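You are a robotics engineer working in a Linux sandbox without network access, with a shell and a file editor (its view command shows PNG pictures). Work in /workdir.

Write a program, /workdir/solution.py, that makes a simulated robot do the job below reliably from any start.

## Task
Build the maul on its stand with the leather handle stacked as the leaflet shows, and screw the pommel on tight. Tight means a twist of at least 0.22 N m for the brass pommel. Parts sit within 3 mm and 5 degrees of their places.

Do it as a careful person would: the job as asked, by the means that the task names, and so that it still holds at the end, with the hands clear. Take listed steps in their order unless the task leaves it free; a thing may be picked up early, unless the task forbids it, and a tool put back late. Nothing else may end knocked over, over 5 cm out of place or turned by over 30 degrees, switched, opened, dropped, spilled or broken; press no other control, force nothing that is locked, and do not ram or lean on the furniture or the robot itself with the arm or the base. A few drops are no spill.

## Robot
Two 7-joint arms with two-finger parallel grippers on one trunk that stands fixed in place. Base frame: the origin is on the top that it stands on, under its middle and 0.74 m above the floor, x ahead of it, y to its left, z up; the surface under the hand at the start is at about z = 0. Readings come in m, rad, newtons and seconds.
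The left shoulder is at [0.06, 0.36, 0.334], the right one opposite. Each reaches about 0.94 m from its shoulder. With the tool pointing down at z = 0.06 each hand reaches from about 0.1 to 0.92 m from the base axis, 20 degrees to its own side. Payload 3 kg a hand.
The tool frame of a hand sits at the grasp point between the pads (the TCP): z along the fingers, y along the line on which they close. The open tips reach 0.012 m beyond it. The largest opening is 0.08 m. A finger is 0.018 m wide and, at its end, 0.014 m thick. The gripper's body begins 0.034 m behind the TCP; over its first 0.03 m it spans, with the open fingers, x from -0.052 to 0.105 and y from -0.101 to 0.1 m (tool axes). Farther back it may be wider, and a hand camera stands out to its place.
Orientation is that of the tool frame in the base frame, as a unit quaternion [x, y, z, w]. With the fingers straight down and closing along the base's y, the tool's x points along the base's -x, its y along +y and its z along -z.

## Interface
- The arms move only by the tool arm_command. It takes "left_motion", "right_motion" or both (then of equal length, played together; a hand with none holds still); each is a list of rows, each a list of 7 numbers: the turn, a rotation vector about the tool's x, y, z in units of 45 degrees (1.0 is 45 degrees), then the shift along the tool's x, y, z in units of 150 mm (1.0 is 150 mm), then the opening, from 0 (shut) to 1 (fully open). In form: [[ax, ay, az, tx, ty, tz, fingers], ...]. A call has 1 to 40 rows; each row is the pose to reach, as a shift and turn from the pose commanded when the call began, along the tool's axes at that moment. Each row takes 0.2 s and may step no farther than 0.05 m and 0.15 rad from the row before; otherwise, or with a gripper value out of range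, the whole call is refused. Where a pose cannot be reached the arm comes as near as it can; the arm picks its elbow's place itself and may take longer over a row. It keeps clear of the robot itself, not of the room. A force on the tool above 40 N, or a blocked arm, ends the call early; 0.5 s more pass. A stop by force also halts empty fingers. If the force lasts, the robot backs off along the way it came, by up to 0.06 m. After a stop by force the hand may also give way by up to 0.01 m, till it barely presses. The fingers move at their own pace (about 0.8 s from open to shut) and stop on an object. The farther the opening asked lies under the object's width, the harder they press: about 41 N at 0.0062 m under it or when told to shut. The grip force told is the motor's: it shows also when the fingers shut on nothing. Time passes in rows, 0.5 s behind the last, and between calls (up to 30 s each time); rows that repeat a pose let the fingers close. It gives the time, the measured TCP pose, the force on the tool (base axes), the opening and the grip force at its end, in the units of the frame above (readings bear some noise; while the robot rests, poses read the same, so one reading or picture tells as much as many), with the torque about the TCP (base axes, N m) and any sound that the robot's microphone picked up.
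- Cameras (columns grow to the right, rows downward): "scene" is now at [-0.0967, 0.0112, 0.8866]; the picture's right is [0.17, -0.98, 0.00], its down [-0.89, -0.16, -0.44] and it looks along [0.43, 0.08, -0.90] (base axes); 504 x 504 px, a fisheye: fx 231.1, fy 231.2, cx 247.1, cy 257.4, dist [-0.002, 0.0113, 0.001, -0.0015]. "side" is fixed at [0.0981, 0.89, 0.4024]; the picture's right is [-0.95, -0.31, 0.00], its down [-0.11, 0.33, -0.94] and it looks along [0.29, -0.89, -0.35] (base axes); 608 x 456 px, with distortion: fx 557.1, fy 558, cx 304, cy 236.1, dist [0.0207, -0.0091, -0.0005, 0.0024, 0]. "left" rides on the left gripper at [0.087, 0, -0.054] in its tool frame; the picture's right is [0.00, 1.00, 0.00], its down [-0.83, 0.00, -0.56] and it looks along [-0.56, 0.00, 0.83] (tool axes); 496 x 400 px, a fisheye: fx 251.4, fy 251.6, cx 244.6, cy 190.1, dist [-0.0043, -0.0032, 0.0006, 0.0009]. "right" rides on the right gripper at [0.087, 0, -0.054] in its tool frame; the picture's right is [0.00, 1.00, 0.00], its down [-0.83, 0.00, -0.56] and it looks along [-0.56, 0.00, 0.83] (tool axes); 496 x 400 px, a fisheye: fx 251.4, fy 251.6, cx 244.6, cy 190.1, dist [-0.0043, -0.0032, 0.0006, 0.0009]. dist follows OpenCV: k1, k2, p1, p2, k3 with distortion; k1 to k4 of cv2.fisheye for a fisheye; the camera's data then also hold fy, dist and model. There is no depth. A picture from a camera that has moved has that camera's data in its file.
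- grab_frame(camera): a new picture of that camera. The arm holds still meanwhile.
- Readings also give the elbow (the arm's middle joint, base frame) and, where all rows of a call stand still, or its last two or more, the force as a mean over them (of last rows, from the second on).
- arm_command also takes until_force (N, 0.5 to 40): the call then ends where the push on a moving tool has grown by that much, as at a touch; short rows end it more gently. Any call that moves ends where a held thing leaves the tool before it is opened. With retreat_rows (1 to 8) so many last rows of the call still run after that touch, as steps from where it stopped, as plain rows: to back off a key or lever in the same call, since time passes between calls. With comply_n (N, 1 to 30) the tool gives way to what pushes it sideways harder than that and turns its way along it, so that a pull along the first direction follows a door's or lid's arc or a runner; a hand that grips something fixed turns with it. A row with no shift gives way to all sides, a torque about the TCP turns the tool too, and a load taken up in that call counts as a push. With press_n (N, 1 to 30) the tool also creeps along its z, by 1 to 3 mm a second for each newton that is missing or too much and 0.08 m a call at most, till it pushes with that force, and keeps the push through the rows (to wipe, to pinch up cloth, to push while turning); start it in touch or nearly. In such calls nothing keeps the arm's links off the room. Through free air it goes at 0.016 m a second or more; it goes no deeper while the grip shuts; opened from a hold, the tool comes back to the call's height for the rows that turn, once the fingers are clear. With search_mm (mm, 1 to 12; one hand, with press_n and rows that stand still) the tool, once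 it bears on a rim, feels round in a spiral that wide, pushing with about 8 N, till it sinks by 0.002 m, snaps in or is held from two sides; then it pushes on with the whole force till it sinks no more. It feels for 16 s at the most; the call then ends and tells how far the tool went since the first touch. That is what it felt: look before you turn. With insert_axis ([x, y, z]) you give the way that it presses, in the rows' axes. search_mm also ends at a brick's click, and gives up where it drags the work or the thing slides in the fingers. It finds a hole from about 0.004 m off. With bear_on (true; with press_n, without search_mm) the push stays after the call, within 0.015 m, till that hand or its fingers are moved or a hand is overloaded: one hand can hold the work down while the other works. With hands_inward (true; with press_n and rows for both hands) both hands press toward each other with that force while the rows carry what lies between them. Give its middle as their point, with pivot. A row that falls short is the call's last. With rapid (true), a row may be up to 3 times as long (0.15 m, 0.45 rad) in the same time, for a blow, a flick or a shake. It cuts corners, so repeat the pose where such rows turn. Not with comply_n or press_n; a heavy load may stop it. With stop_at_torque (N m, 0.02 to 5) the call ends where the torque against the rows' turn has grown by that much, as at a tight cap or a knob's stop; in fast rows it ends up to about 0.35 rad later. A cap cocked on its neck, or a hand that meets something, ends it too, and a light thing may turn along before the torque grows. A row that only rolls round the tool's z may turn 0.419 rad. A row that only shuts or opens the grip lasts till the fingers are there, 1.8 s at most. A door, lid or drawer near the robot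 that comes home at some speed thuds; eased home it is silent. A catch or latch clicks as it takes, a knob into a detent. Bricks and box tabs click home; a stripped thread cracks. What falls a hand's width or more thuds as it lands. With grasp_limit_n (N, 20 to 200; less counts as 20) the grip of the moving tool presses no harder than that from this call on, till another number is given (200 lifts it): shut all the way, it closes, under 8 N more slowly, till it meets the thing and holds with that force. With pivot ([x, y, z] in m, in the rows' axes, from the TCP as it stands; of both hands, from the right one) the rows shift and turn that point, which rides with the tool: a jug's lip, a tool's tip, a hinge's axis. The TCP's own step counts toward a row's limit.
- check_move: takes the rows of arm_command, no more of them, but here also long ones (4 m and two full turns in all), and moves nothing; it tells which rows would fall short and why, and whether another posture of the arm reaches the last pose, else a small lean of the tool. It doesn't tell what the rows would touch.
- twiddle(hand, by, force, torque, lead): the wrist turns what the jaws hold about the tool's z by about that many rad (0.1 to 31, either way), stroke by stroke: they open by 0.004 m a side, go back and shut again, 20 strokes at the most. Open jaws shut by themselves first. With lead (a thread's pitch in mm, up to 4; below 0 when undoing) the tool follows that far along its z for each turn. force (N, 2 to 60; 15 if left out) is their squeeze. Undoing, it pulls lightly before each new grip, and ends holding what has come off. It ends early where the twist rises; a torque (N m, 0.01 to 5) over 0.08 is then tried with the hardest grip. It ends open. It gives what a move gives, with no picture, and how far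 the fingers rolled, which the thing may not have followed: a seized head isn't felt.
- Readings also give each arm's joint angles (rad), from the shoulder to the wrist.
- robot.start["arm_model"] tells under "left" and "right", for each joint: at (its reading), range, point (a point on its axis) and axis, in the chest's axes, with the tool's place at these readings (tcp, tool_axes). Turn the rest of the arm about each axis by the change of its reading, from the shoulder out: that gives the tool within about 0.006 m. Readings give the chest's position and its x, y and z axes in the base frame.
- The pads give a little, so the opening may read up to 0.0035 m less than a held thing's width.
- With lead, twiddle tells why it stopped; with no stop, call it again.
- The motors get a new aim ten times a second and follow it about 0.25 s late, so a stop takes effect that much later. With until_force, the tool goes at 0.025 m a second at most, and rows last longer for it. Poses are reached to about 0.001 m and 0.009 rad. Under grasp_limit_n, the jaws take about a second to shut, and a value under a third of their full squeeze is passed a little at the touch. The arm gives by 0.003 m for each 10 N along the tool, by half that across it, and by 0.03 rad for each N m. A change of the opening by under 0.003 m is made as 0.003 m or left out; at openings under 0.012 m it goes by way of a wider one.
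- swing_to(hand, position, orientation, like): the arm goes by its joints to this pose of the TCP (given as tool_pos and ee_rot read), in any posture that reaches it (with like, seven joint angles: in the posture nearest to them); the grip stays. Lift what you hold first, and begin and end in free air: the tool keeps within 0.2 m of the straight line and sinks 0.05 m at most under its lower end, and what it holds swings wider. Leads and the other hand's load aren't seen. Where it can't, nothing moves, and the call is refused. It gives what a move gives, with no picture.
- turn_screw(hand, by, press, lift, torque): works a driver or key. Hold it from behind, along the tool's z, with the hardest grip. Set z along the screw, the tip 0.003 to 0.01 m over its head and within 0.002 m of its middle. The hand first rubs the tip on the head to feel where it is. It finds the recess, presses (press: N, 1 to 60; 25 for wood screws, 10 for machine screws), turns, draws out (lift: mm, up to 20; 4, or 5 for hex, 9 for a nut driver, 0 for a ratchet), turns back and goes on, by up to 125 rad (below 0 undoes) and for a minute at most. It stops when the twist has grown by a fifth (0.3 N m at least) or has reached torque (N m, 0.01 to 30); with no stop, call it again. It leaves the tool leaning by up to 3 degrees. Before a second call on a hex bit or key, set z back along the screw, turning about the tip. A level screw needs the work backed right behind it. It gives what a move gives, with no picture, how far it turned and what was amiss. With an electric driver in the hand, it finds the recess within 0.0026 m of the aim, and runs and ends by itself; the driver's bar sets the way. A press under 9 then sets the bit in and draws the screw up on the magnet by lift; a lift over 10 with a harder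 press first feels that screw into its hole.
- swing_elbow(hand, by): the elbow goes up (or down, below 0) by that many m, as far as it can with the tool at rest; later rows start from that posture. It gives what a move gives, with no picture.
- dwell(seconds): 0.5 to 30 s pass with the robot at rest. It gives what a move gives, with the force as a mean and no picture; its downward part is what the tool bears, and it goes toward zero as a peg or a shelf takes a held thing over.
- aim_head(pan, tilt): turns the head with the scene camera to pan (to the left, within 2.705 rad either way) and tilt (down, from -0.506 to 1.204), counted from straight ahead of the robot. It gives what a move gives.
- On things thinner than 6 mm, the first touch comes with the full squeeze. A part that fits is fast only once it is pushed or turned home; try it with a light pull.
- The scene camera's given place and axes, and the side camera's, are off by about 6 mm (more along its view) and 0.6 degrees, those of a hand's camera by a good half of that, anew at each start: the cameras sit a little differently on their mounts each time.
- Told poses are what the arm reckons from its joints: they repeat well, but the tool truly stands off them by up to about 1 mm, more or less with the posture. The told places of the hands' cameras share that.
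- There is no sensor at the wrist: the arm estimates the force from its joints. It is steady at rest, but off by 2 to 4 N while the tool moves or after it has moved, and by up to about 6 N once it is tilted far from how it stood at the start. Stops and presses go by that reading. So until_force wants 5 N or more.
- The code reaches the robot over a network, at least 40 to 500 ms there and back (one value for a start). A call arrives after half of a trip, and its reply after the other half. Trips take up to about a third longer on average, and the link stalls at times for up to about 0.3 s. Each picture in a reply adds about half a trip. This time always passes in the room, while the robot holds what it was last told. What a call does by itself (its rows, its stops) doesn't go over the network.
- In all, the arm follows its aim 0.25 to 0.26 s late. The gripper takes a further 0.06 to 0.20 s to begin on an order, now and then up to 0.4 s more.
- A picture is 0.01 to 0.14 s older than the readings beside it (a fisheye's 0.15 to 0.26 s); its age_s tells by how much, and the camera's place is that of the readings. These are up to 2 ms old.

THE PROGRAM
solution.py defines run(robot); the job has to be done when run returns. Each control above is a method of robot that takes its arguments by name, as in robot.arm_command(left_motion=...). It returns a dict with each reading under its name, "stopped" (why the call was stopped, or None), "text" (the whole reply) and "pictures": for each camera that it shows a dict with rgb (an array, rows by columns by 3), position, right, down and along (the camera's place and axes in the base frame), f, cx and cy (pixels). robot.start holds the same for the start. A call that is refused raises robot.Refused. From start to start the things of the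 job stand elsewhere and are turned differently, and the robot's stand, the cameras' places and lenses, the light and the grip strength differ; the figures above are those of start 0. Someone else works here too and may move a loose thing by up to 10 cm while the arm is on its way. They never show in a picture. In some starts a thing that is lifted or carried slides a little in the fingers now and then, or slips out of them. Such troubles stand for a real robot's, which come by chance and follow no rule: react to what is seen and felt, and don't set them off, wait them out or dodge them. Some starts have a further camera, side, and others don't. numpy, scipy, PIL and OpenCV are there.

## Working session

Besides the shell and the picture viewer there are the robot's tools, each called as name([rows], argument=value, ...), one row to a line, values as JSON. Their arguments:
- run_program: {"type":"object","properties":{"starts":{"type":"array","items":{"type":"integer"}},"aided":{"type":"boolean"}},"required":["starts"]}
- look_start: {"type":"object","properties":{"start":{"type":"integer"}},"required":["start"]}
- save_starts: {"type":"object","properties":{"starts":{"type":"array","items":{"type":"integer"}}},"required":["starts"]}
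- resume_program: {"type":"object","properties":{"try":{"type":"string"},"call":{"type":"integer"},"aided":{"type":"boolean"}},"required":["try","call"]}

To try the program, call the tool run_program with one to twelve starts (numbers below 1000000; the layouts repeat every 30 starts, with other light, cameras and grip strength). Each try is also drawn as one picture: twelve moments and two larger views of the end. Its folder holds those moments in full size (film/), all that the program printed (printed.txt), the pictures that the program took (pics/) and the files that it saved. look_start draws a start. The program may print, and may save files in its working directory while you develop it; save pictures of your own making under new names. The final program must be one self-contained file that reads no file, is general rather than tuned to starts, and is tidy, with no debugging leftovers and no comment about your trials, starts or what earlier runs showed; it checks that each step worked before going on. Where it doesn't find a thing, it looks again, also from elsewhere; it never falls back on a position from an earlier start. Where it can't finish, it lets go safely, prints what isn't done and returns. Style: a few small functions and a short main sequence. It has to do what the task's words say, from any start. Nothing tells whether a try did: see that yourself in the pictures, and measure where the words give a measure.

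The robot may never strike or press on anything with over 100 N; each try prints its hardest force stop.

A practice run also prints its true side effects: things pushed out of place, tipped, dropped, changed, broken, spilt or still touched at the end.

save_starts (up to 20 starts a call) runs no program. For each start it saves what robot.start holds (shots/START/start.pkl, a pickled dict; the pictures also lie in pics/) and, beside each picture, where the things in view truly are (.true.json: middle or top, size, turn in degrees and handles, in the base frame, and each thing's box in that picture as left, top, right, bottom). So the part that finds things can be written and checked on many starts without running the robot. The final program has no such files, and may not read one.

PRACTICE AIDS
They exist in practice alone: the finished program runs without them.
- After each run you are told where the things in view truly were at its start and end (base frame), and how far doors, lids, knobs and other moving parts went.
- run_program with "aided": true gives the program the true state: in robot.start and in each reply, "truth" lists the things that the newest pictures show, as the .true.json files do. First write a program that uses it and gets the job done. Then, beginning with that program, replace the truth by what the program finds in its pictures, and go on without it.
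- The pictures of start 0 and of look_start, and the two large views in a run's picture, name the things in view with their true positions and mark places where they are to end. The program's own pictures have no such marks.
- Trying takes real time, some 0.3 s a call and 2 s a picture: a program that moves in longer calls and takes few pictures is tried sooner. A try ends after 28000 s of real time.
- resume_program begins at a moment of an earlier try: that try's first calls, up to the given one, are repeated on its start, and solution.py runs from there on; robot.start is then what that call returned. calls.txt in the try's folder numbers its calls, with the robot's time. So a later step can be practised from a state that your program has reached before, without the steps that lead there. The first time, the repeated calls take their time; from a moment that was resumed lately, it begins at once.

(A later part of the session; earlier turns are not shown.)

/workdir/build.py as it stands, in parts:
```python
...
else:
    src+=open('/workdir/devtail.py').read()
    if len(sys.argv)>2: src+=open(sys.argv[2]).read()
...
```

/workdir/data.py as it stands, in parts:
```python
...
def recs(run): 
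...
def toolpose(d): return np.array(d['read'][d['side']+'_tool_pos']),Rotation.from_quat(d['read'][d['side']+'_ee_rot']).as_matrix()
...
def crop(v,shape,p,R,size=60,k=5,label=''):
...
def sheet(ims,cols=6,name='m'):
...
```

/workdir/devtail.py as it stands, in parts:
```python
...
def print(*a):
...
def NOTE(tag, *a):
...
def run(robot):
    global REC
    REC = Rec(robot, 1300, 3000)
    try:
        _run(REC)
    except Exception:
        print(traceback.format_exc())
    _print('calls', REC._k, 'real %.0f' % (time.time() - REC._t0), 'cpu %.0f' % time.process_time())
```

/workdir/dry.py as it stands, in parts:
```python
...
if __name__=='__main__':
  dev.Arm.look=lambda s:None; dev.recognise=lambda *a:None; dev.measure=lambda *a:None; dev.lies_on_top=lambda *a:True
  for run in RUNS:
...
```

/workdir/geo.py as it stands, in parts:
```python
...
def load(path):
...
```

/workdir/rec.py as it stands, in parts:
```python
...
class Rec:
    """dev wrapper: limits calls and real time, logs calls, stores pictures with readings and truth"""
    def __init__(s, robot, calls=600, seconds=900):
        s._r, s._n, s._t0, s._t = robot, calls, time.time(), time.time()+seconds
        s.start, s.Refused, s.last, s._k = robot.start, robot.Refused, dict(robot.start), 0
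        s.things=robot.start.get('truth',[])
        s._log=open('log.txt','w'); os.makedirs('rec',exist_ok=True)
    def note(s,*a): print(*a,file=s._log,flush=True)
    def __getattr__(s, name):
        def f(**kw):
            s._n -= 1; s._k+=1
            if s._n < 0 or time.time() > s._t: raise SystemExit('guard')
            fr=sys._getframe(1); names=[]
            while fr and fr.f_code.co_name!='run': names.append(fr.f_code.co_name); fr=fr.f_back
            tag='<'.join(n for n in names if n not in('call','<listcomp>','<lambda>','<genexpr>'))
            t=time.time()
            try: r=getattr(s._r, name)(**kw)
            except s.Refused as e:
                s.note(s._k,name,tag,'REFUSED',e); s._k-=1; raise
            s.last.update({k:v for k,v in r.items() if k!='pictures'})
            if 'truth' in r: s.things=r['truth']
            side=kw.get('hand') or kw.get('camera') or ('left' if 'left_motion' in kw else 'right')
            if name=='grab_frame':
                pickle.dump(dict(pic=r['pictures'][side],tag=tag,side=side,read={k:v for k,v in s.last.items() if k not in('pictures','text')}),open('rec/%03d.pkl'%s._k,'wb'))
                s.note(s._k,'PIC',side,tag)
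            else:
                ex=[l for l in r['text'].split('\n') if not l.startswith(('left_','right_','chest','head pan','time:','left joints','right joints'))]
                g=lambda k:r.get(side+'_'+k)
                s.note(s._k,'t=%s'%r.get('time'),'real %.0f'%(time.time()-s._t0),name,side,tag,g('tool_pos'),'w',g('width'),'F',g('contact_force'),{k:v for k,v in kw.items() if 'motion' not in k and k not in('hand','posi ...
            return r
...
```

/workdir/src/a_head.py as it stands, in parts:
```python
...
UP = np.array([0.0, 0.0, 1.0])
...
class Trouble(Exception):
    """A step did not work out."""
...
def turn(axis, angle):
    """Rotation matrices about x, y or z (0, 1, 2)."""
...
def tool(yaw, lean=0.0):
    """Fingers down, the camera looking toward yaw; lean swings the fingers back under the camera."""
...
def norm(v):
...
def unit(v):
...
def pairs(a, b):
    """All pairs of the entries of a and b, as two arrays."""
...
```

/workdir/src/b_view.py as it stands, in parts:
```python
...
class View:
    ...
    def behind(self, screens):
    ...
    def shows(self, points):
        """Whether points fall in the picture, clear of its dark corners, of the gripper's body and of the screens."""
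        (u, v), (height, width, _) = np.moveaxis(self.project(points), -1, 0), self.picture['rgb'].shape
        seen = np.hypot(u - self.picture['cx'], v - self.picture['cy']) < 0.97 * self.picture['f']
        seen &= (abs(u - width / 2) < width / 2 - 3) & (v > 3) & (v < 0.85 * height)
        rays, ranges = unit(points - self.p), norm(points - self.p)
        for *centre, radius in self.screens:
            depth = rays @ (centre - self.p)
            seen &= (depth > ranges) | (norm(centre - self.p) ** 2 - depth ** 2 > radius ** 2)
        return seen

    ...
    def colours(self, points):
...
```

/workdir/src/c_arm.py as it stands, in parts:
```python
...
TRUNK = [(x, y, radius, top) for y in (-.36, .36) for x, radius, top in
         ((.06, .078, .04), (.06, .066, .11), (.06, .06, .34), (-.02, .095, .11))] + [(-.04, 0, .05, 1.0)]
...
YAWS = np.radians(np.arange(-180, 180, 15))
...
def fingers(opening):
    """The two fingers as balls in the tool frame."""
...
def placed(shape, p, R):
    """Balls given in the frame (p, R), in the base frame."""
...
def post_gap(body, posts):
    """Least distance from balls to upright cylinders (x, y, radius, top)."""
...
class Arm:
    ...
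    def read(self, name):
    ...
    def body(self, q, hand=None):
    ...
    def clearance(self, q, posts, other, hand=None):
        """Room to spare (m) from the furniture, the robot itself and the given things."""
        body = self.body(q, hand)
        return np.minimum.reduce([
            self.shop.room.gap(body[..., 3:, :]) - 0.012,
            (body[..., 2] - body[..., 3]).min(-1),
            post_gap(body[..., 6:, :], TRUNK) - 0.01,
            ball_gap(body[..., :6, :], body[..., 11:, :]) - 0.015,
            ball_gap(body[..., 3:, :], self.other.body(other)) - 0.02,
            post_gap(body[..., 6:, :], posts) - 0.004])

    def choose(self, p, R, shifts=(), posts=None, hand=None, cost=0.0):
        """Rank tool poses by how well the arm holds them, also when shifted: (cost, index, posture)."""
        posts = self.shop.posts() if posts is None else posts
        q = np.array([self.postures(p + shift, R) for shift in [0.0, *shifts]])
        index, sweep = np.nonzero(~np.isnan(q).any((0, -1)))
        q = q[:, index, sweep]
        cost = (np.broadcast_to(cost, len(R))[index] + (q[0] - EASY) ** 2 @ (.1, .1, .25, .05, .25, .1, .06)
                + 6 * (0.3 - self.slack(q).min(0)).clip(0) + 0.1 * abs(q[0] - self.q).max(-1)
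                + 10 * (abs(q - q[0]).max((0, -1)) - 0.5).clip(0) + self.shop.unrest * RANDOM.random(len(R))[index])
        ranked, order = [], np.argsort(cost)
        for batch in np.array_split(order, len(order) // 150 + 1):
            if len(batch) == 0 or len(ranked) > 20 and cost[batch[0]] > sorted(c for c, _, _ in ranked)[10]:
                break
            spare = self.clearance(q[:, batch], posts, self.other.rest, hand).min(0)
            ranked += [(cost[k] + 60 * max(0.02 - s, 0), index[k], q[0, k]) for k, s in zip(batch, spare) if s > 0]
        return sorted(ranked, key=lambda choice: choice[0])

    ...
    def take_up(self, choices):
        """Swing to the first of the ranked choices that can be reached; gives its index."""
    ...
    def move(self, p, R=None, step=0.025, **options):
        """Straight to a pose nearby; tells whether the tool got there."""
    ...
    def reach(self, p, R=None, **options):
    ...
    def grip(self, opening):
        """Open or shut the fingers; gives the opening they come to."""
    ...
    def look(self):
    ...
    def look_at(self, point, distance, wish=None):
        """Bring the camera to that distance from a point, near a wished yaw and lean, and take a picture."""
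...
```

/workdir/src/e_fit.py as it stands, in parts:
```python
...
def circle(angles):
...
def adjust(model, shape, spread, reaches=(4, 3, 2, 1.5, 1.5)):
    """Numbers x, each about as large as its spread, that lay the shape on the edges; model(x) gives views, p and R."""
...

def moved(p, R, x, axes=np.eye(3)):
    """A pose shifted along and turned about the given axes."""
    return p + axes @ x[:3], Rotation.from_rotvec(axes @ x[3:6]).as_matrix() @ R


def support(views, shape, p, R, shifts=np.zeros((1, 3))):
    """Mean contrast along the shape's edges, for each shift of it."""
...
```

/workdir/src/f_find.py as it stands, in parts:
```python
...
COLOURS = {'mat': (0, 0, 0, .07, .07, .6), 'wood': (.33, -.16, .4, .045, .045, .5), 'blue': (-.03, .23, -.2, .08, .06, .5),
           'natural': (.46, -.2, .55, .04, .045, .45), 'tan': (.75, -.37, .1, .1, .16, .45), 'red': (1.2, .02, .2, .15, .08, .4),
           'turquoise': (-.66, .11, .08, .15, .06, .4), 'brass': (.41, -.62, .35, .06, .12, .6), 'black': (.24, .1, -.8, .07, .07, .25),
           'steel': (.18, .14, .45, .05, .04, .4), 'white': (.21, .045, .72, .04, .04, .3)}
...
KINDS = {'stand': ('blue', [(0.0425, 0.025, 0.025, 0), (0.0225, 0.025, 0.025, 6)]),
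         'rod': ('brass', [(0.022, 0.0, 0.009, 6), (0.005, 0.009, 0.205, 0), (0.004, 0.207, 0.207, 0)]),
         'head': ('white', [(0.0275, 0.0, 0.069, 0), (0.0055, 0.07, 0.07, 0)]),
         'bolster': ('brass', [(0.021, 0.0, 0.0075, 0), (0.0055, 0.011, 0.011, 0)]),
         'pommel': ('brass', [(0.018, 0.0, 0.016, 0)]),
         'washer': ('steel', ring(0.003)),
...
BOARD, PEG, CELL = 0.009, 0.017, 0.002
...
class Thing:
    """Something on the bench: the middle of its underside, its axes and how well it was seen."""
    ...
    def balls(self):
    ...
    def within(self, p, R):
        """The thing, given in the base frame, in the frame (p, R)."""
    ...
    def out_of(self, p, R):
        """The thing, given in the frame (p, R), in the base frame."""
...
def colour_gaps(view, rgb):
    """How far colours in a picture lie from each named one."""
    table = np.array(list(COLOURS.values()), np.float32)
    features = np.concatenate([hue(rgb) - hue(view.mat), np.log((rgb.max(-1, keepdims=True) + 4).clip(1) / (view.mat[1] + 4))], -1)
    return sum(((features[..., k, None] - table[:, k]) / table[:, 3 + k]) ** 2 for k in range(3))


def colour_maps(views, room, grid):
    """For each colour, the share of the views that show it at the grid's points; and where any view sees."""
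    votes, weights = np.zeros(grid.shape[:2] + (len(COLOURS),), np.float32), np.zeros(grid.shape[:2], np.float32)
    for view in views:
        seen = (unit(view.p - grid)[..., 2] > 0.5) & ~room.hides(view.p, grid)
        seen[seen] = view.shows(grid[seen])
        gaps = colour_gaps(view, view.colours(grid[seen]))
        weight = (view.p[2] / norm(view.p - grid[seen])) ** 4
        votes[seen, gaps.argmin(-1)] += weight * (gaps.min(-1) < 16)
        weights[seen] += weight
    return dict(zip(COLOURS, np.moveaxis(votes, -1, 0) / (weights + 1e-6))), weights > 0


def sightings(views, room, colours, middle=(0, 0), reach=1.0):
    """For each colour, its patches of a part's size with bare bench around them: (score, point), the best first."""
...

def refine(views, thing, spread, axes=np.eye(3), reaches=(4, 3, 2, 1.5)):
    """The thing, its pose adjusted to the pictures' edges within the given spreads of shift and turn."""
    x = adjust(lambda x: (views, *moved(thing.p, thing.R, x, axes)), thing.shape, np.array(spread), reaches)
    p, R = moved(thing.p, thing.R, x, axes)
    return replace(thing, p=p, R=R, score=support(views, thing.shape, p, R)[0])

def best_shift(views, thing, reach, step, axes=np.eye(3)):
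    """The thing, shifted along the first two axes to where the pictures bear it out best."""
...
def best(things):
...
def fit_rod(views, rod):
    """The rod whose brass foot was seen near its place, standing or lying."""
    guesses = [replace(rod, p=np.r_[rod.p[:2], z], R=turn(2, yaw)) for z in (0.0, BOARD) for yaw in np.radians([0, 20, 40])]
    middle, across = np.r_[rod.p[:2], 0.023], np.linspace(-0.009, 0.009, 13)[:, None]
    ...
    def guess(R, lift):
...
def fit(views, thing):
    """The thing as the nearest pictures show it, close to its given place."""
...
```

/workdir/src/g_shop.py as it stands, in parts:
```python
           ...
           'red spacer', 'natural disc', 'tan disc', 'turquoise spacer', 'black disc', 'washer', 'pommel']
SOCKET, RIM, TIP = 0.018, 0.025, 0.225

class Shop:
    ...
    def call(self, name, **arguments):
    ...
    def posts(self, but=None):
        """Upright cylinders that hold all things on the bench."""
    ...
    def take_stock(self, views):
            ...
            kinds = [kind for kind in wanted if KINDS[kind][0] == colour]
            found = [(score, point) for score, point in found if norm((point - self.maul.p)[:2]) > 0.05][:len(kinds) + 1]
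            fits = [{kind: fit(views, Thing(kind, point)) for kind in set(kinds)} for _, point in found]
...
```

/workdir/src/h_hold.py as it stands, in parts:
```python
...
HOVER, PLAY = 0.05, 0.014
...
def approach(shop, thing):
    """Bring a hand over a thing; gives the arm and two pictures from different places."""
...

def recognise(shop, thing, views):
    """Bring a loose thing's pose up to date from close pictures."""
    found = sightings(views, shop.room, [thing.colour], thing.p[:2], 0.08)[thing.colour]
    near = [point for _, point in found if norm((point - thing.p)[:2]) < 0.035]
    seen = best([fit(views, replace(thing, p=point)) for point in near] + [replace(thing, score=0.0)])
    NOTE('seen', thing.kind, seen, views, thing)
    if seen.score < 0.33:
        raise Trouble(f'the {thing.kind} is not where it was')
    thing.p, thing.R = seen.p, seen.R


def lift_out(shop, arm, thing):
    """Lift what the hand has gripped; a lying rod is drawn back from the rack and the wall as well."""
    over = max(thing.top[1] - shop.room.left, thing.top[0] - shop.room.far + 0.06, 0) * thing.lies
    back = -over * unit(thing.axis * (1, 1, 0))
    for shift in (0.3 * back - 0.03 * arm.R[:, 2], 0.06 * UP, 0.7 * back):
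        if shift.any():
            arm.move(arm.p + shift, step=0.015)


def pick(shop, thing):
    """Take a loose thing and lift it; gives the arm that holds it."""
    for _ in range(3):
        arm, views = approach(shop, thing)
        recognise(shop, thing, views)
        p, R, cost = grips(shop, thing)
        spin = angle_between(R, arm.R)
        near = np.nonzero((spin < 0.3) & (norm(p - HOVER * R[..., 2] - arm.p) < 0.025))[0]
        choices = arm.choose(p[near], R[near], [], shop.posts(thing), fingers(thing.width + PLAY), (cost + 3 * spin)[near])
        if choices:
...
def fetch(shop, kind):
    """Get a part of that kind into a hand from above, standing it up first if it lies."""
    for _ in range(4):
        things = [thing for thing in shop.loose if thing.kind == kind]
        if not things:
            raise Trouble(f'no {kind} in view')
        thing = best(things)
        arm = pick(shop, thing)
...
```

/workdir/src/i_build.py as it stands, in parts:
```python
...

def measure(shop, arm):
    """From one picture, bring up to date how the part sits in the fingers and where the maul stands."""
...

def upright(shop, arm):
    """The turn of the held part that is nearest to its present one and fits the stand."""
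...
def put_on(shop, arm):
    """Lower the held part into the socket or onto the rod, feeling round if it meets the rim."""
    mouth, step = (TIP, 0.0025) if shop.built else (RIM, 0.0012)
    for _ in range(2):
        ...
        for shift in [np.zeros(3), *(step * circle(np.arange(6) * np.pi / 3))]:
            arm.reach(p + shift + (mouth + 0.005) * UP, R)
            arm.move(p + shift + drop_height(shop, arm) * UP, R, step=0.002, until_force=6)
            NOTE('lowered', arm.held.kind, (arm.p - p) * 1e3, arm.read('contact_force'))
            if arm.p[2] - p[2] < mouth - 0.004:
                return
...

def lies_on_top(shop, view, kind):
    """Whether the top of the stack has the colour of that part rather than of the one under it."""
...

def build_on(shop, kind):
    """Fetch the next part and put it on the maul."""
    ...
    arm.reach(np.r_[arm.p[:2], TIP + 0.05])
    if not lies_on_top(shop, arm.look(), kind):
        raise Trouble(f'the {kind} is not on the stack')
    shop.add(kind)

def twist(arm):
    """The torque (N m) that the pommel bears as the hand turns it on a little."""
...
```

```bash
cd /workdir; python - <<'EOF'
def sub(f,a,b,n=1):
    s=open(f).read(); assert s.count(a)>=1,(f,a); open(f,'w').write(s.replace(a,b) if n==0 else s.replace(a,b,n))
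sub('src/b_view.py',"seen &= (depth > ranges) | (norm","seen &= (depth < 0) | (depth > ranges) | (norm")
sub('src/c_arm.py',"post_gap(body[..., 6:, :], TRUNK) - 0.01,","post_gap(body[..., 6:, :], TRUNK) - 0.042,")
sub('src/c_arm.py',"def choose(self, p, R, shifts=(), posts=None, hand=None, cost=0.0):","def choose(self, p, R, shifts=(), posts=None, hand=None, cost=0.0, least=0.0):")
sub('src/c_arm.py',"zip(batch, spare) if s > 0]","zip(batch, spare) if s > least]")
# glare
sub('src/f_find.py',"""    return sum(((features[..., k, None] - table[:, k]) / table[:, 3 + k]) ** 2 for k in range(3))
""","""    gaps = sum(((features[..., k, None] - table[:, k]) / table[:, 3 + k]) ** 2 for k in range(3))
    return np.where((rgb.min(-1, keepdims=True) > 225) & np.isin(list(COLOURS), ('steel', 'white')), 0, gaps)
""")
sub('src/f_find.py','''"""How far colours in a picture lie from each named one."""''','''"""How far colours in a picture lie from each named one; glare counts as steel and as white."""''')
sub('src/f_find.py',"votes[seen, gaps.argmin(-1)] += weight * (gaps.min(-1) < 16)","votes[seen] += weight[:, None] * (gaps <= gaps.min(-1, keepdims=True).clip(0, 16))")
sub('src/e_fit.py','''def moved(p, R, x, axes=np.eye(3)):
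    """A pose shifted along and turned about the given axes."""
    return p + axes @ x[:3], Rotation.from_rotvec(axes @ x[3:6]).as_matrix() @ R
''','''def moved(p, R, x, axes=np.eye(3), pivot=0.0):
    """A pose shifted along the given axes, and turned about them at a pivot that lies that far up its z."""
    turned = Rotation.from_rotvec(axes @ x[3:6]).as_matrix() @ R
    return p + axes @ x[:3] + pivot * (R - turned)[:, 2], turned
''')
sub('src/f_find.py','''def refine(views, thing, spread, axes=np.eye(3), reaches=(4, 3, 2, 1.5)):
    """The thing, its pose adjusted to the pictures' edges within the given spreads of shift and turn."""
    x = adjust(lambda x: (views, *moved(thing.p, thing.R, x, axes)), thing.shape, np.array(spread), reaches)
    p, R = moved(thing.p, thing.R, x, axes)
''','''def refine(views, thing, spread, axes=np.eye(3), pivot=0.0, reaches=(4, 3, 2, 1.5)):
    """The thing, its pose adjusted to the pictures' edges within the given spreads of shift and turn."""
    x = adjust(lambda x: (views, *moved(thing.p, thing.R, x, axes, pivot)), thing.shape, np.array(spread), reaches)
    p, R = moved(thing.p, thing.R, x, axes, pivot)
''')
s=open('src/i_build.py').read()
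a=s.index('def measure('); b=s.index('def upright(')
s=s[:a]+'''def in_hand(arm, view):
    """The held part as a picture shows it: where it was gripped, unless it has slid down or tipped between the pads."""
    held = arm.held.out_of(arm.p, arm.R)
    across = unit(np.cross(arm.R[:, 1], held.axis))
    axes = np.c_[across, np.cross(held.axis, across), held.axis]
    pivot, give = min((arm.p - held.p) @ held.axis, held.height), min(0.0015 / held.height, 0.09)
    guesses = []
    for slide, tip in zip(*pairs(np.arange(-2, 12), np.arange(-4, 5))):
        p, R = moved(held.p, held.R, np.array([0, 0, -0.001 * slide, 0, give * tip, 0]), axes, pivot)
        doubt = 0.003 * abs(slide) + 0.008 * abs(tip)
        guesses.append((support([view], held.shape, p, R)[0] - doubt, doubt, replace(held, p=p, R=R)))
    guesses = [(0.0, held)] + [guess[1:] for guess in sorted(guesses, key=lambda guess: -guess[0])[:4]]
    fits = [(refine([view], guess, [.001, .0005, .0006, .3 * give, .4 * give, .03], axes, pivot), doubt) for doubt, guess in guesses]
    return max(fits, key=lambda one: one[0].score - one[1])[0]


def measure(shop, arm):
    """From one picture, bring up to date how the part sits in the fingers and where the maul stands."""
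    view = arm.look()
    held = in_hand(arm, view)
    view = view.behind(held.balls())
    maul = refine([view], best_shift([view], shop.maul, 0.006, 0.001), [.002, .002, 0, 0, 0, .02 * (not shop.built)])
    NOTE('measure', arm, view, held, maul)
    NOTE('prior', arm.held.out_of(arm.p, arm.R))
    if min(held.score, maul.score) < 0.3:
        raise Trouble(f'the {held.kind} or the stand is not where it should be')
    arm.held, shop.maul = held.within(arm.p, arm.R), maul


'''+s[b:]
open('src/i_build.py','w').write(s)
EOF
cat > st2.py <<'EOF'
# offline: re-run in_hand on recorded measure pictures, prior rebuilt from the seen-note
from data import *
import re,dev
from types import SimpleNamespace as NS
ims=[]; E=[]
for run in sorted(glob.glob('runs/019_*')):
    run=os.path.basename(run); R_={d['k']:d for d in recs(run)}; log=open(f'runs/{run}/log.txt').read().split('\n')
    st=pickle.load(open(sorted(glob.glob(f'runs/{run}/state/*.pkl'))[2],'rb')); mounts={'left':st['arms'][0][2],'right':st['arms'][1][2]}
    prior=None; out=[]
    for l in log:
        w=l.split()
        if not w: continue
        if w[0]=='NOTE' and w[2]=='seen':
            m=re.search(r'\[([a-z ]+) p\[(.*?)\] tilt([\d.]+)',l); kind=m.group(1); ps=np.array(m.group(2).split(),float); tilt=float(m.group(3)); Rg=toolpose(R_[int(w[1])])[1]
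        if 'grip<pick' in l: pg=np.array(eval(re.search(r'\[.*?\]',l).group())); fresh=True
        if w[0]=='NOTE' and w[2]=='measure' and tilt<3 and fresh:
            fresh=False
            d=R_[int(w[1])]; p,R=toolpose(d); v=view(d,mounts[d['side']]); v.screens=placed(fingers(d['read'][d['side']+'_width']+0.002)*(1,1,1,1.2),p,R)
            held=Thing(kind,ps).within(pg,Rg); held.p[1]=0
            if kind=='rod': held.R=R.T@turn(2,np.radians([t for t in d['read']['truth'] if 'rod' in t['name']][0]['yaw']))
            h=in_hand(NS(held=held,p=p,R=R),v); pr=held.out_of(p,R)
            c=[np.array(t['centre']) for t in d['read']['truth'] if kind.split()[0] in t['name']]
            if not c: continue
            e,e0=[min([x-(t.p+t.axis*t.height/2) for x in c],key=norm)*1e3 for t in (h,pr)]
            E.append(np.r_[e@turn(2,np.arctan2(R[1,0],R[0,0])),e0@turn(2,np.arctan2(R[1,0],R[0,0])),h.score])
            if abs(e).max()>1.9 or abs(e0).max()>2.5 or h.score<0.45 or kind=='rod': ims.append(crop(v,h.shape,h.p,h.R,label='%s/%s %s sc%.2f t%.0f\n%s\nprior %s'%(run[9:],w[1],kind,h.score,np.degrees(h.tilt),e.round(1),e0.round(1))))
E=np.array(E); print(len(E),E.mean(0),E.std(0),abs(E).max(0)); print(len(ims)); sheet(ims[:30])
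EOF
time python st2.py
```

```text
92 [ 0.6968 -0.0464 -0.0754  0.3549 -0.0791 -0.2522  0.5389] [0.8465 0.6587 1.3979 0.9759 0.4974 1.2097 0.0741] [2.3454 1.9597 6.6632 4.2028 1.5337 6.4972 0.6971]
35
real	0m13.487s
user	0m12.831s
sys	0m0.562s
```

View /workdir/v/m.png

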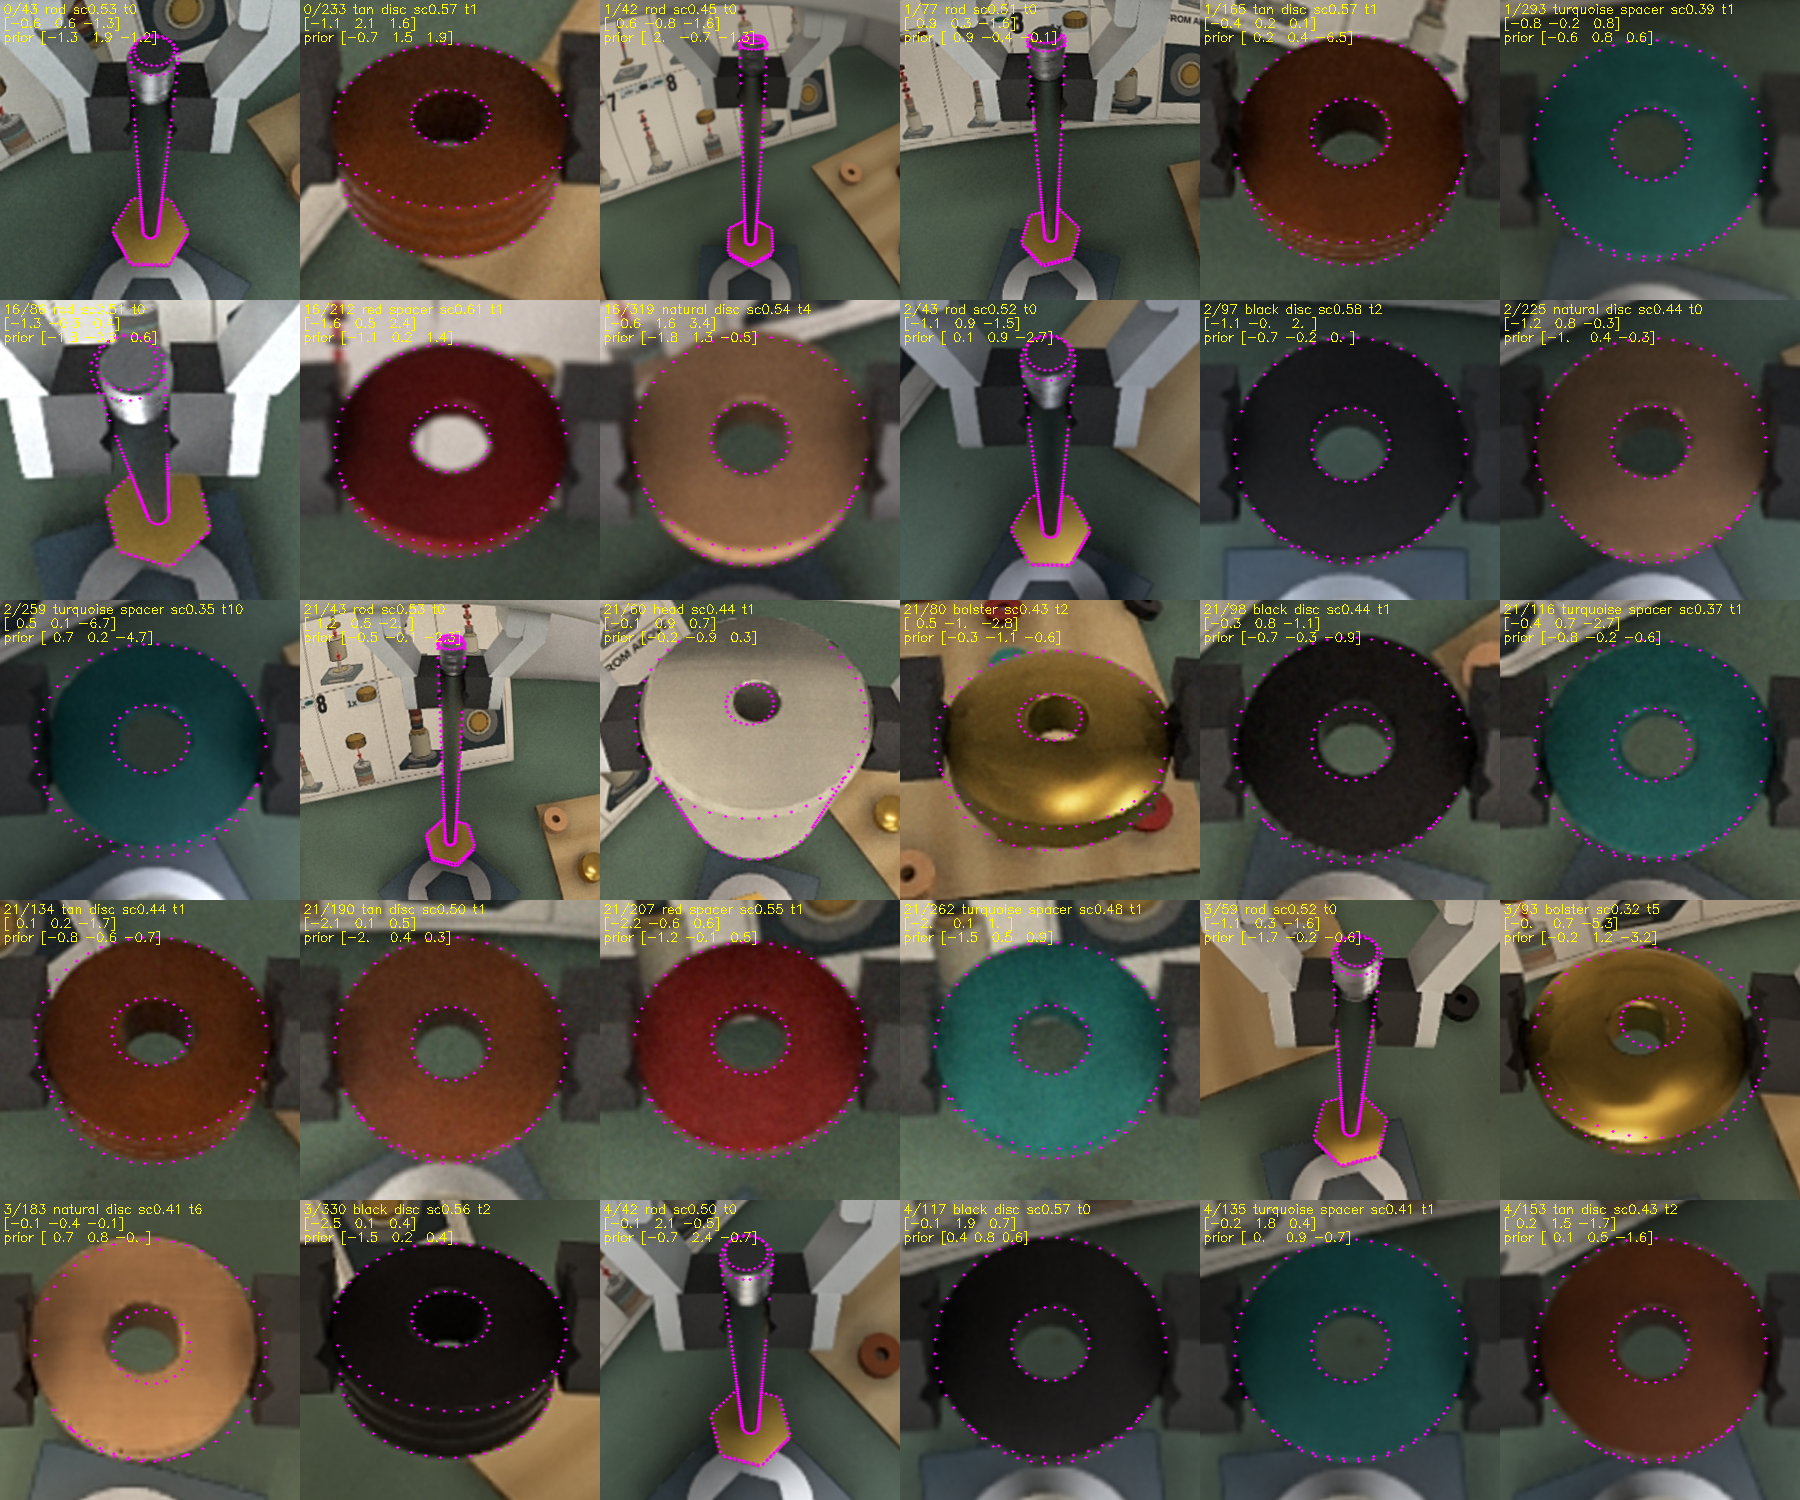

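```bash
cd /workdir; cat > ed.py <<'EOF'
def sub(f,a,b):
    f='/workdir/src/'+f if '/' not in f else f
    s=open(f).read(); assert s.count(a)==1,(f,s.count(a),a); open(f,'w').write(s.replace(a,b))
def block(f,start,end,text):
    f='/workdir/src/'+f if '/' not in f else f
    s=open(f).read(); a=s.index(start); b=s.index(end,a+1) if end else len(s); open(f,'w').write(s[:a]+text+s[b:])
EOF
python - <<'EOF'
from ed import *
block('i_build.py','def in_hand(','def measure(','''def in_hand(arm, view):
    """The held part as a picture shows it: where it was gripped, unless it has slid down or tipped between the pads."""
    held = arm.held.out_of(arm.p, arm.R)
    across = unit(np.cross(arm.R[:, 1], held.axis))
    axes = np.c_[across, np.cross(held.axis, across), held.axis]
    pivot, give = min((arm.p - held.p) @ held.axis, held.height), min(0.0015 / held.height, 0.09)
    shifts = np.mgrid[-2.1:2.2:0.7, -2:2.1:0.5, -11:2.1:1].reshape(3, -1).T / 1000
    guesses = []
    for tip in range(-4, 5):
        p, R = moved(held.p, held.R, np.array([0, 0, 0, 0, give * tip, 0]), axes, pivot)
        doubts = abs(shifts) @ (8, 4, 3) + 0.01 * abs(tip)
        scores = support([view], held.shape, p, R, shifts @ axes.T) - doubts
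        k = scores.argmax()
        guesses.append((replace(held, p=p + axes @ shifts[k], R=R, score=scores[k]), doubts[k]))
    guesses = sorted(guesses, key=lambda guess: -guess[0].score)[:3]
    fits = [(refine([view], guess, [.0005, .0005, .0005, .3 * give, .3 * give, .03], axes, pivot), doubt) for guess, doubt in guesses]
    seen = max(fits, key=lambda one: one[0].score - one[1])[0]
    if seen.kind != 'rod':
        seen.p = seen.p + axes @ (axes.T @ (held.top - seen.top) * (0.5, 1, 0))
    return seen


''')
sub('i_build.py',"min(held.score, maul.score) < 0.3:","min(held.score, maul.score) < 0.27:")
EOF
time python st2.py
```

```text
92 [ 0.6191 -0.0597  0.2181  0.3549 -0.0791 -0.2522  0.5577] [0.7447 0.5176 1.1419 0.9759 0.4974 1.2097 0.0595] [2.0381 1.4714 2.9135 4.2028 1.5337 6.4972 0.6968]
25
real	0m12.749s
user	0m12.733s
sys	0m0.417s
```

View /workdir/v/m.png

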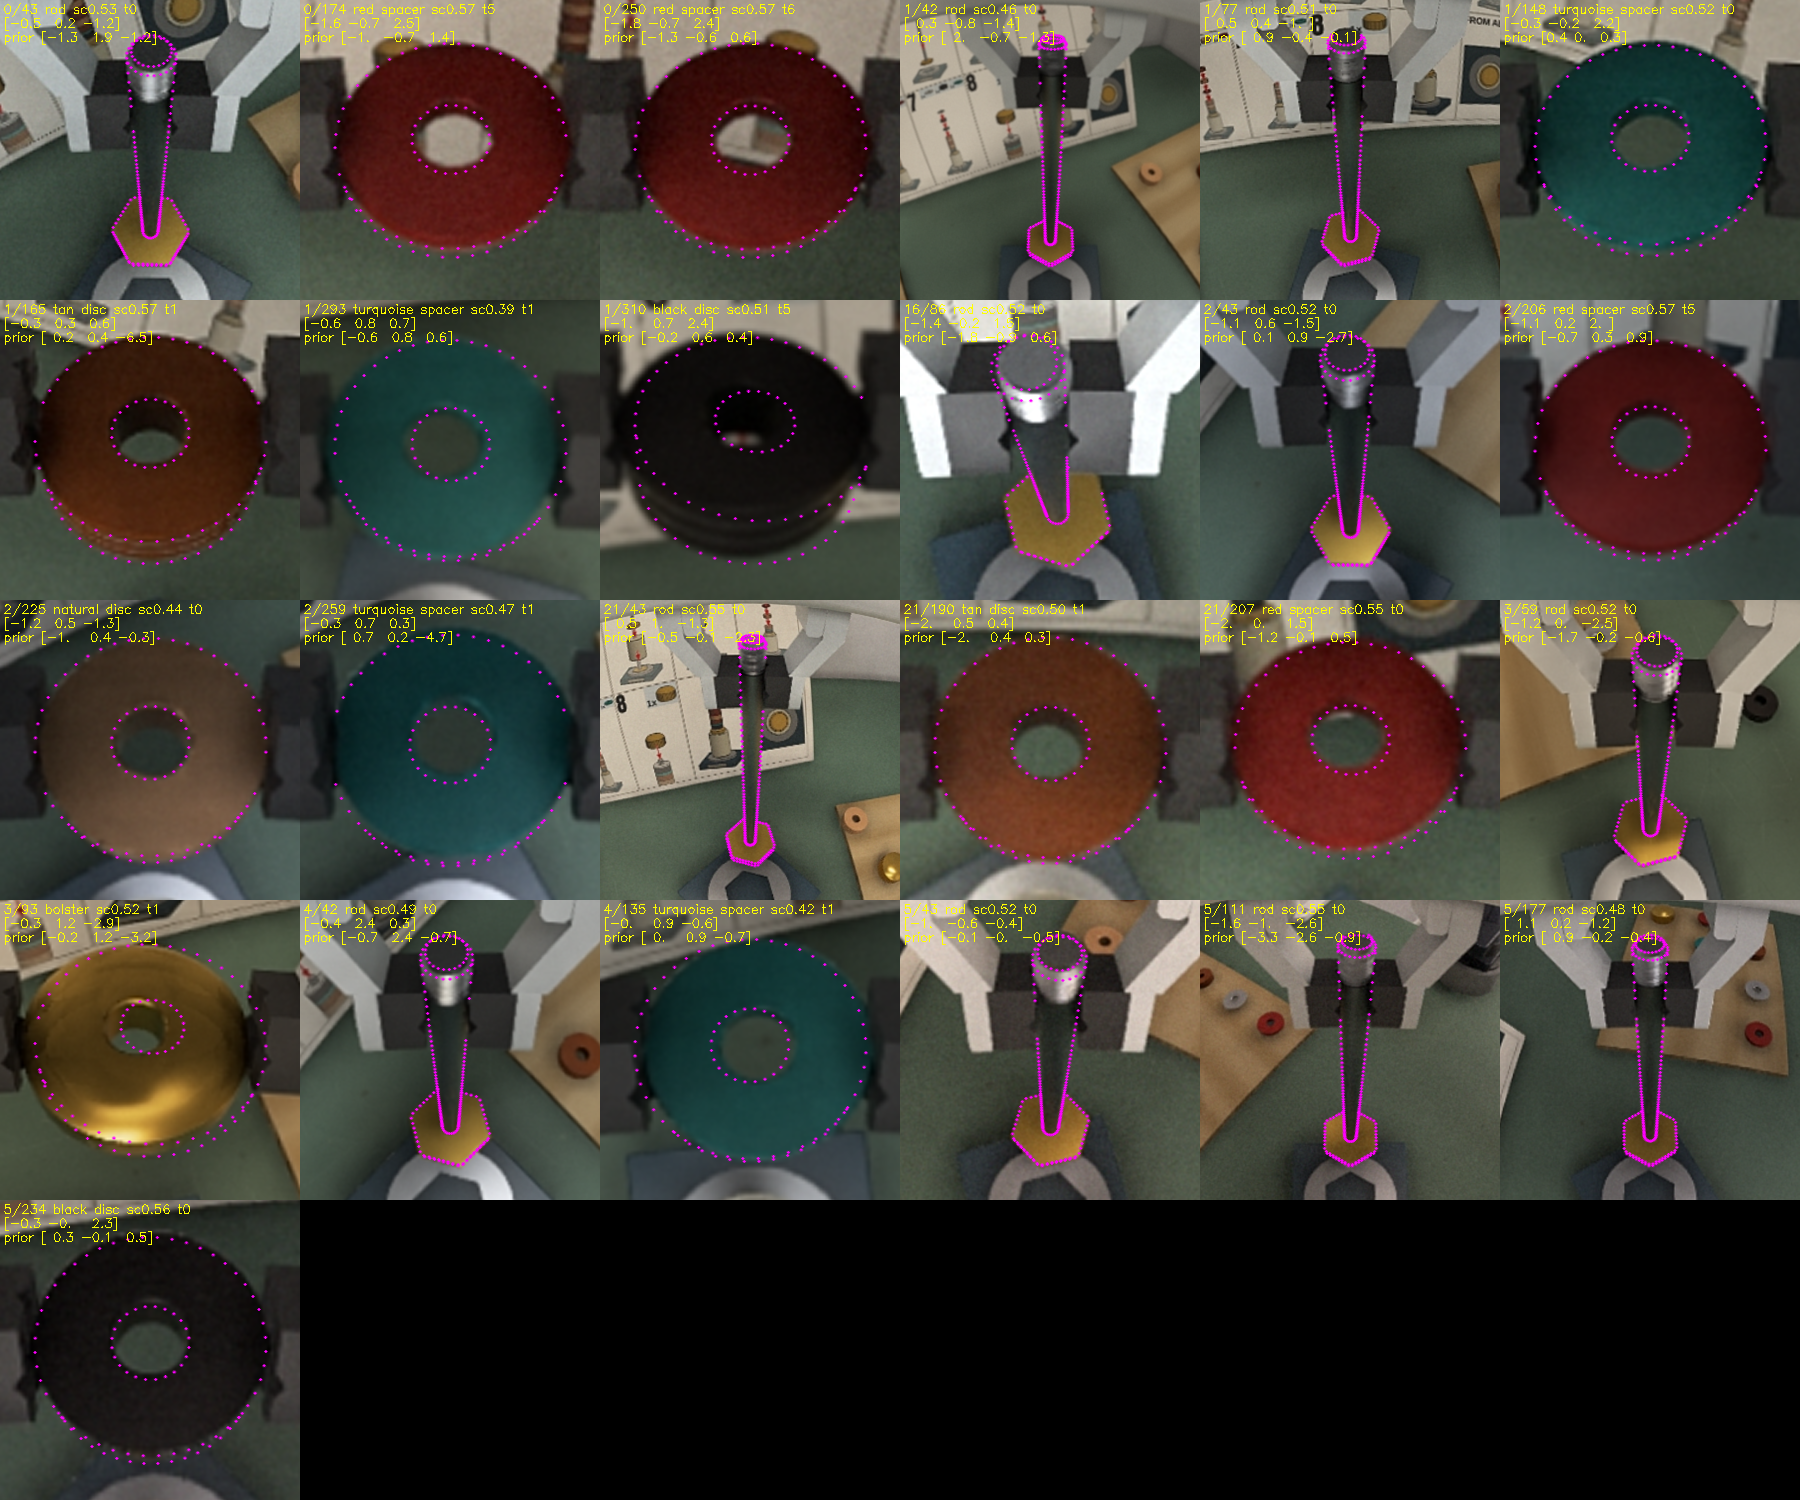

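```bash
cd /workdir; python - <<'EOF'
from ed import *
block('h_hold.py','def recognise(','def lift_out(','''def recognise(shop, thing, views):
    """Bring a loose thing's pose up to date from close pictures, the newest first; tells whether they agree on it."""
    def agreement(guess):
        return min(support([view], guess.shape, guess.p, guess.R)[0] for view in views)
    if thing.lies:
        points, guess = [], best_shift(views, thing, 0.006, 0.001)
        guesses = [refine(views, guess, [.003, .003, .002, .03, .03, .03], reaches=(8, 6, 4, 3, 2))]
    else:
        others = np.array([other.p for other in [shop.maul, *shop.loose] if other is not thing])
        points = [point for _, point in sightings(views[:1], shop.room, [thing.colour], thing.p[:2], 0.16)[thing.colour]]
        points = sorted((point for point in points if norm((others - point)[:, :2]).min() > 0.025), key=lambda point: norm(point - thing.p))[:1]
        guesses = [fit(views, replace(thing, p=point)) for point in [thing.p if thing.kind == 'rod' else thing.top, *points]]
    seen = max(guesses, key=agreement)
    agreed = agreement(seen) > 0.3
    NOTE('seen', thing.kind, seen, views, thing, agreement(seen))
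    if not agreed and not points:
        raise Trouble(f'the {thing.kind} is not where it was')
    seen = seen if agreed else fit(views[:1], replace(thing, p=points[0]))
    thing.p, thing.R = seen.p, seen.R
    return agreed


''')
sub('h_hold.py','''    for _ in range(3):
        arm, views = approach(shop, thing)
        recognise(shop, thing, views)
''','''    for _ in range(4):
        arm, views = approach(shop, thing)
        if not recognise(shop, thing, views):
            continue
''')
sub('h_hold.py',"fingers(thing.width + PLAY), (cost + 3 * spin)[near])","fingers(thing.width + PLAY), (cost + 3 * spin)[near], -0.003)")
sub('f_find.py',"for z in (0.0, BOARD) for yaw in np.radians([0, 20, 40])]","for z in (0.0, BOARD, RIM) for yaw in np.radians([0, 20, 40])]")
sub('g_shop.py',"if norm((point - self.maul.p)[:2]) > 0.05][:len(kinds) + 1]","if not self.built or norm((point - self.maul.p)[:2]) > 0.05][:len(kinds) + 1]")
block('i_build.py','def lies_on_top(','def build_on(','''def sits_right(shop, view, kind):
    """Whether the rod stands down in the socket, or the top of the stack has this part's colour rather than the last one's."""
    if kind == 'rod':
        down, up = [best_shift([view], Thing(kind, shop.maul.p + z * UP, shop.maul.R), 0.002, 0.0005) for z in (SOCKET, RIM)]
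        NOTE('seat', view, down, up)
        return down.score > max(up.score, 0.27)
    part = Thing(kind, shop.maul.p + shop.level * UP)
    points = part.p + part.shape[0][2] * UP + 0.7 * part.radius * circle(np.arange(60))
    gaps = dict(zip(COLOURS, colour_gaps(view, np.median(view.colours(points[view.shows(points)]), 0))))
    NOTE('top', kind, view, gaps[part.colour], gaps[KINDS[shop.built[-1]][0]], min(gaps, key=gaps.get))
    return gaps[part.colour] < gaps[KINDS[shop.built[-1]][0]]


''')
sub('i_build.py',"    if not lies_on_top(shop, arm.look(), kind):\n","    if not sits_right(shop, arm.look(), kind) and not sits_right(shop, arm.look_at(shop.maul.p + TIP * UP, 0.15), kind):\n")
sub('i_build.py',"mouth, step = (TIP, 0.0025) if shop.built else (RIM, 0.0012)","mouth, step, sunk = (TIP, 0.0025, 0.004) if shop.built else (RIM, 0.0012, 0.002)")
sub('i_build.py',"if arm.p[2] - p[2] < mouth - 0.004:","if arm.p[2] - p[2] < mouth - sunk:")
sub('i_build.py',"arm.reach(p + shift + (mouth + 0.005) * UP, R)","arm.move(p + shift + (mouth + 0.006) * UP, R)")
block('i_build.py','def twist(',None,'''def grip_pommel(shop):
    """Put the better placed hand round the pommel from straight above, aiming by its camera."""
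    R, p = tool(YAWS), shop.maul.p + (TIP + 0.06) * UP
    plans = [(arm.choose(np.tile(p, (len(R), 1)), R, [-0.06 * UP], shop.posts(shop.maul)), arm) for arm in shop.arms]
    choices, arm = min(plans, key=lambda plan: plan[0][0][0] if plan[0] else np.inf)
    R = R[arm.take_up(choices)]
    arm.grip(0.05)
    views = [arm.look()]
    arm.reach(p - 0.025 * UP, R)
    views.append(arm.look())
    guesses = [best_shift(views, Thing('pommel', shop.maul.p + (TIP - depth) * UP), 0.004, 0.0005) for depth in (0.003, 0.006, 0.009, 0.012)]
    pommel = refine(views, best(guesses), [.002, .002, .002, .03, .03, 0])
    NOTE('pommel', views, pommel)
    if pommel.score < 0.3:
        raise Trouble('the pommel is not on the rod')
    arm.reach(pommel.top - 0.002 * UP, R, step=0.004, until_force=8)
    return arm


def roll(arm, angle, step=0.4, **options):
    """Turn the hand about the rod; shut fingers follow the thread down."""
    lead = PITCH / (2 * np.pi) * (arm.opening == 0)
    angles = np.linspace(0, angle, int(abs(angle) / step) + 2)[1:]
    rows = [[0, 0, part / (np.pi / 4), 0, 0, part * lead / 0.15, arm.opening / 0.08] for part in angles]
    return arm.shop.call('arm_command', **{f'{arm.side}_motion': rows}, **options)


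def tighten(shop):
    """Screw the pommel down, stroke by stroke, till it is tight."""
    arm = grip_pommel(shop)
    for stroke in range(7):
        roll(arm, -2.2 - arm.q[6] * arm.sign[6])
        arm.grip(0.0)
        if stroke in (1, 6):
            for limit in (0.1, 0.15, 0.2, 0.25, 0.3, 0.35, 0.4):
                before = arm.read('ft_torque')[2]; q = arm.q[6]
                reply = roll(arm, 0.4, 0.08, stop_at_torque=limit)
                NOTE('test', stroke, limit, before, arm.read('ft_torque')[2], 'turned %.2f' % (arm.q[6] - q), reply['stopped'], arm.read('grasp_force'))
        before = arm.read('ft_torque')[2]
        reply = roll(arm, 2.2 - arm.q[6] * arm.sign[6], stop_at_torque=0.45)
        after = arm.read('ft_torque')[2]
        arm.grip(0.046)
        NOTE('stroke', stroke, before, after, arm.read('ft_torque')[2], arm.q[6], reply['stopped'], arm.p)
    arm.reach(arm.p + 0.035 * UP)
    view = arm.look()
    NOTE('pommel', view, refine([view], Thing('pommel', shop.maul.p + (TIP - 0.0115) * UP), [.001, .001, .003, .03, .03, 0]))
''')
sub('g_shop.py',"SOCKET, RIM, TIP = 0.018, 0.025, 0.225","SOCKET, RIM, TIP, PITCH = 0.018, 0.025, 0.225, 0.0015")
sub('/workdir/rec.py',"""'F',g('contact_force'),""","""'F',g('contact_force'),'q',g('joint angles') if name=='swing_to' else '',('OFF',np.round(kw['like'],2).tolist()) if 'like' in kw and abs(np.subtract(kw['like'],g('joint angles'))).max()>0.15 else '',""")
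sub('/workdir/rec.py',"""            if 'truth' in r: s.things=r['truth']
""","""            if 'truth' in r: s.things=r['truth']
            pickle.dump((s._k,name,tag,kw,{k:v for k,v in r.items() if k not in('pictures','truth')}),s._all); s._all.flush()
""")
sub('/workdir/rec.py',"s._log=open('log.txt','w');","s._log=open('log.txt','w'); s._all=open('all.pkl','wb');")
sub('/workdir/devtail.py',"Rec(robot, 1300, 3000)","Rec(robot, 900, 1300)")
sub('/workdir/dry.py',"dev.recognise=lambda *a:None;","dev.recognise=lambda shop,th,v:setattr(shop.robot,'w',th.width) or True;")
sub('/workdir/dry.py',"dev.lies_on_top=","dev.sits_right=")
EOF
ls runs | grep '^01[01]_' | tr '\n' ' '; (python dry.py 0 3 5 8 10 14 16 17 > /tmp/d1.txt 2>&1 &) ; python dry.py 1 2 4 6 7 9 11 12 13 15 18 19 20 21 22 23 24 25 26 27 28 29 ; sleep 5; cat /tmp/d1.txt
```

```text
010_start0 010_start16 010_start3 011_start10 011_start14 011_start17 011_start19 011_start21 011_start23 011_start24 011_start25 011_start26 011_start5 011_start6 011_start8 19 rodL29 FAIL natural disc: the left arm cannot get there approach redR54 swings 56 10s
21 rodL15 natL68 FAIL black disc: the right arm cannot get there approach swings 49 7s
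23 rodL86 rodL15 blaR55 tanL29 tanR54 swings 61 7s
24 rodL150 rodR80 rodR15 blaR67 swings 66 8s
25 rodL30 FAIL tan disc: the right arm cannot get there approach swings 52 7s
26 rodL86 rodR30 heaL54 FAIL black disc: the right arm cannot get there approach swings 52 7s
6 rodL74 rodL14 natL67 swings 60 10s
```

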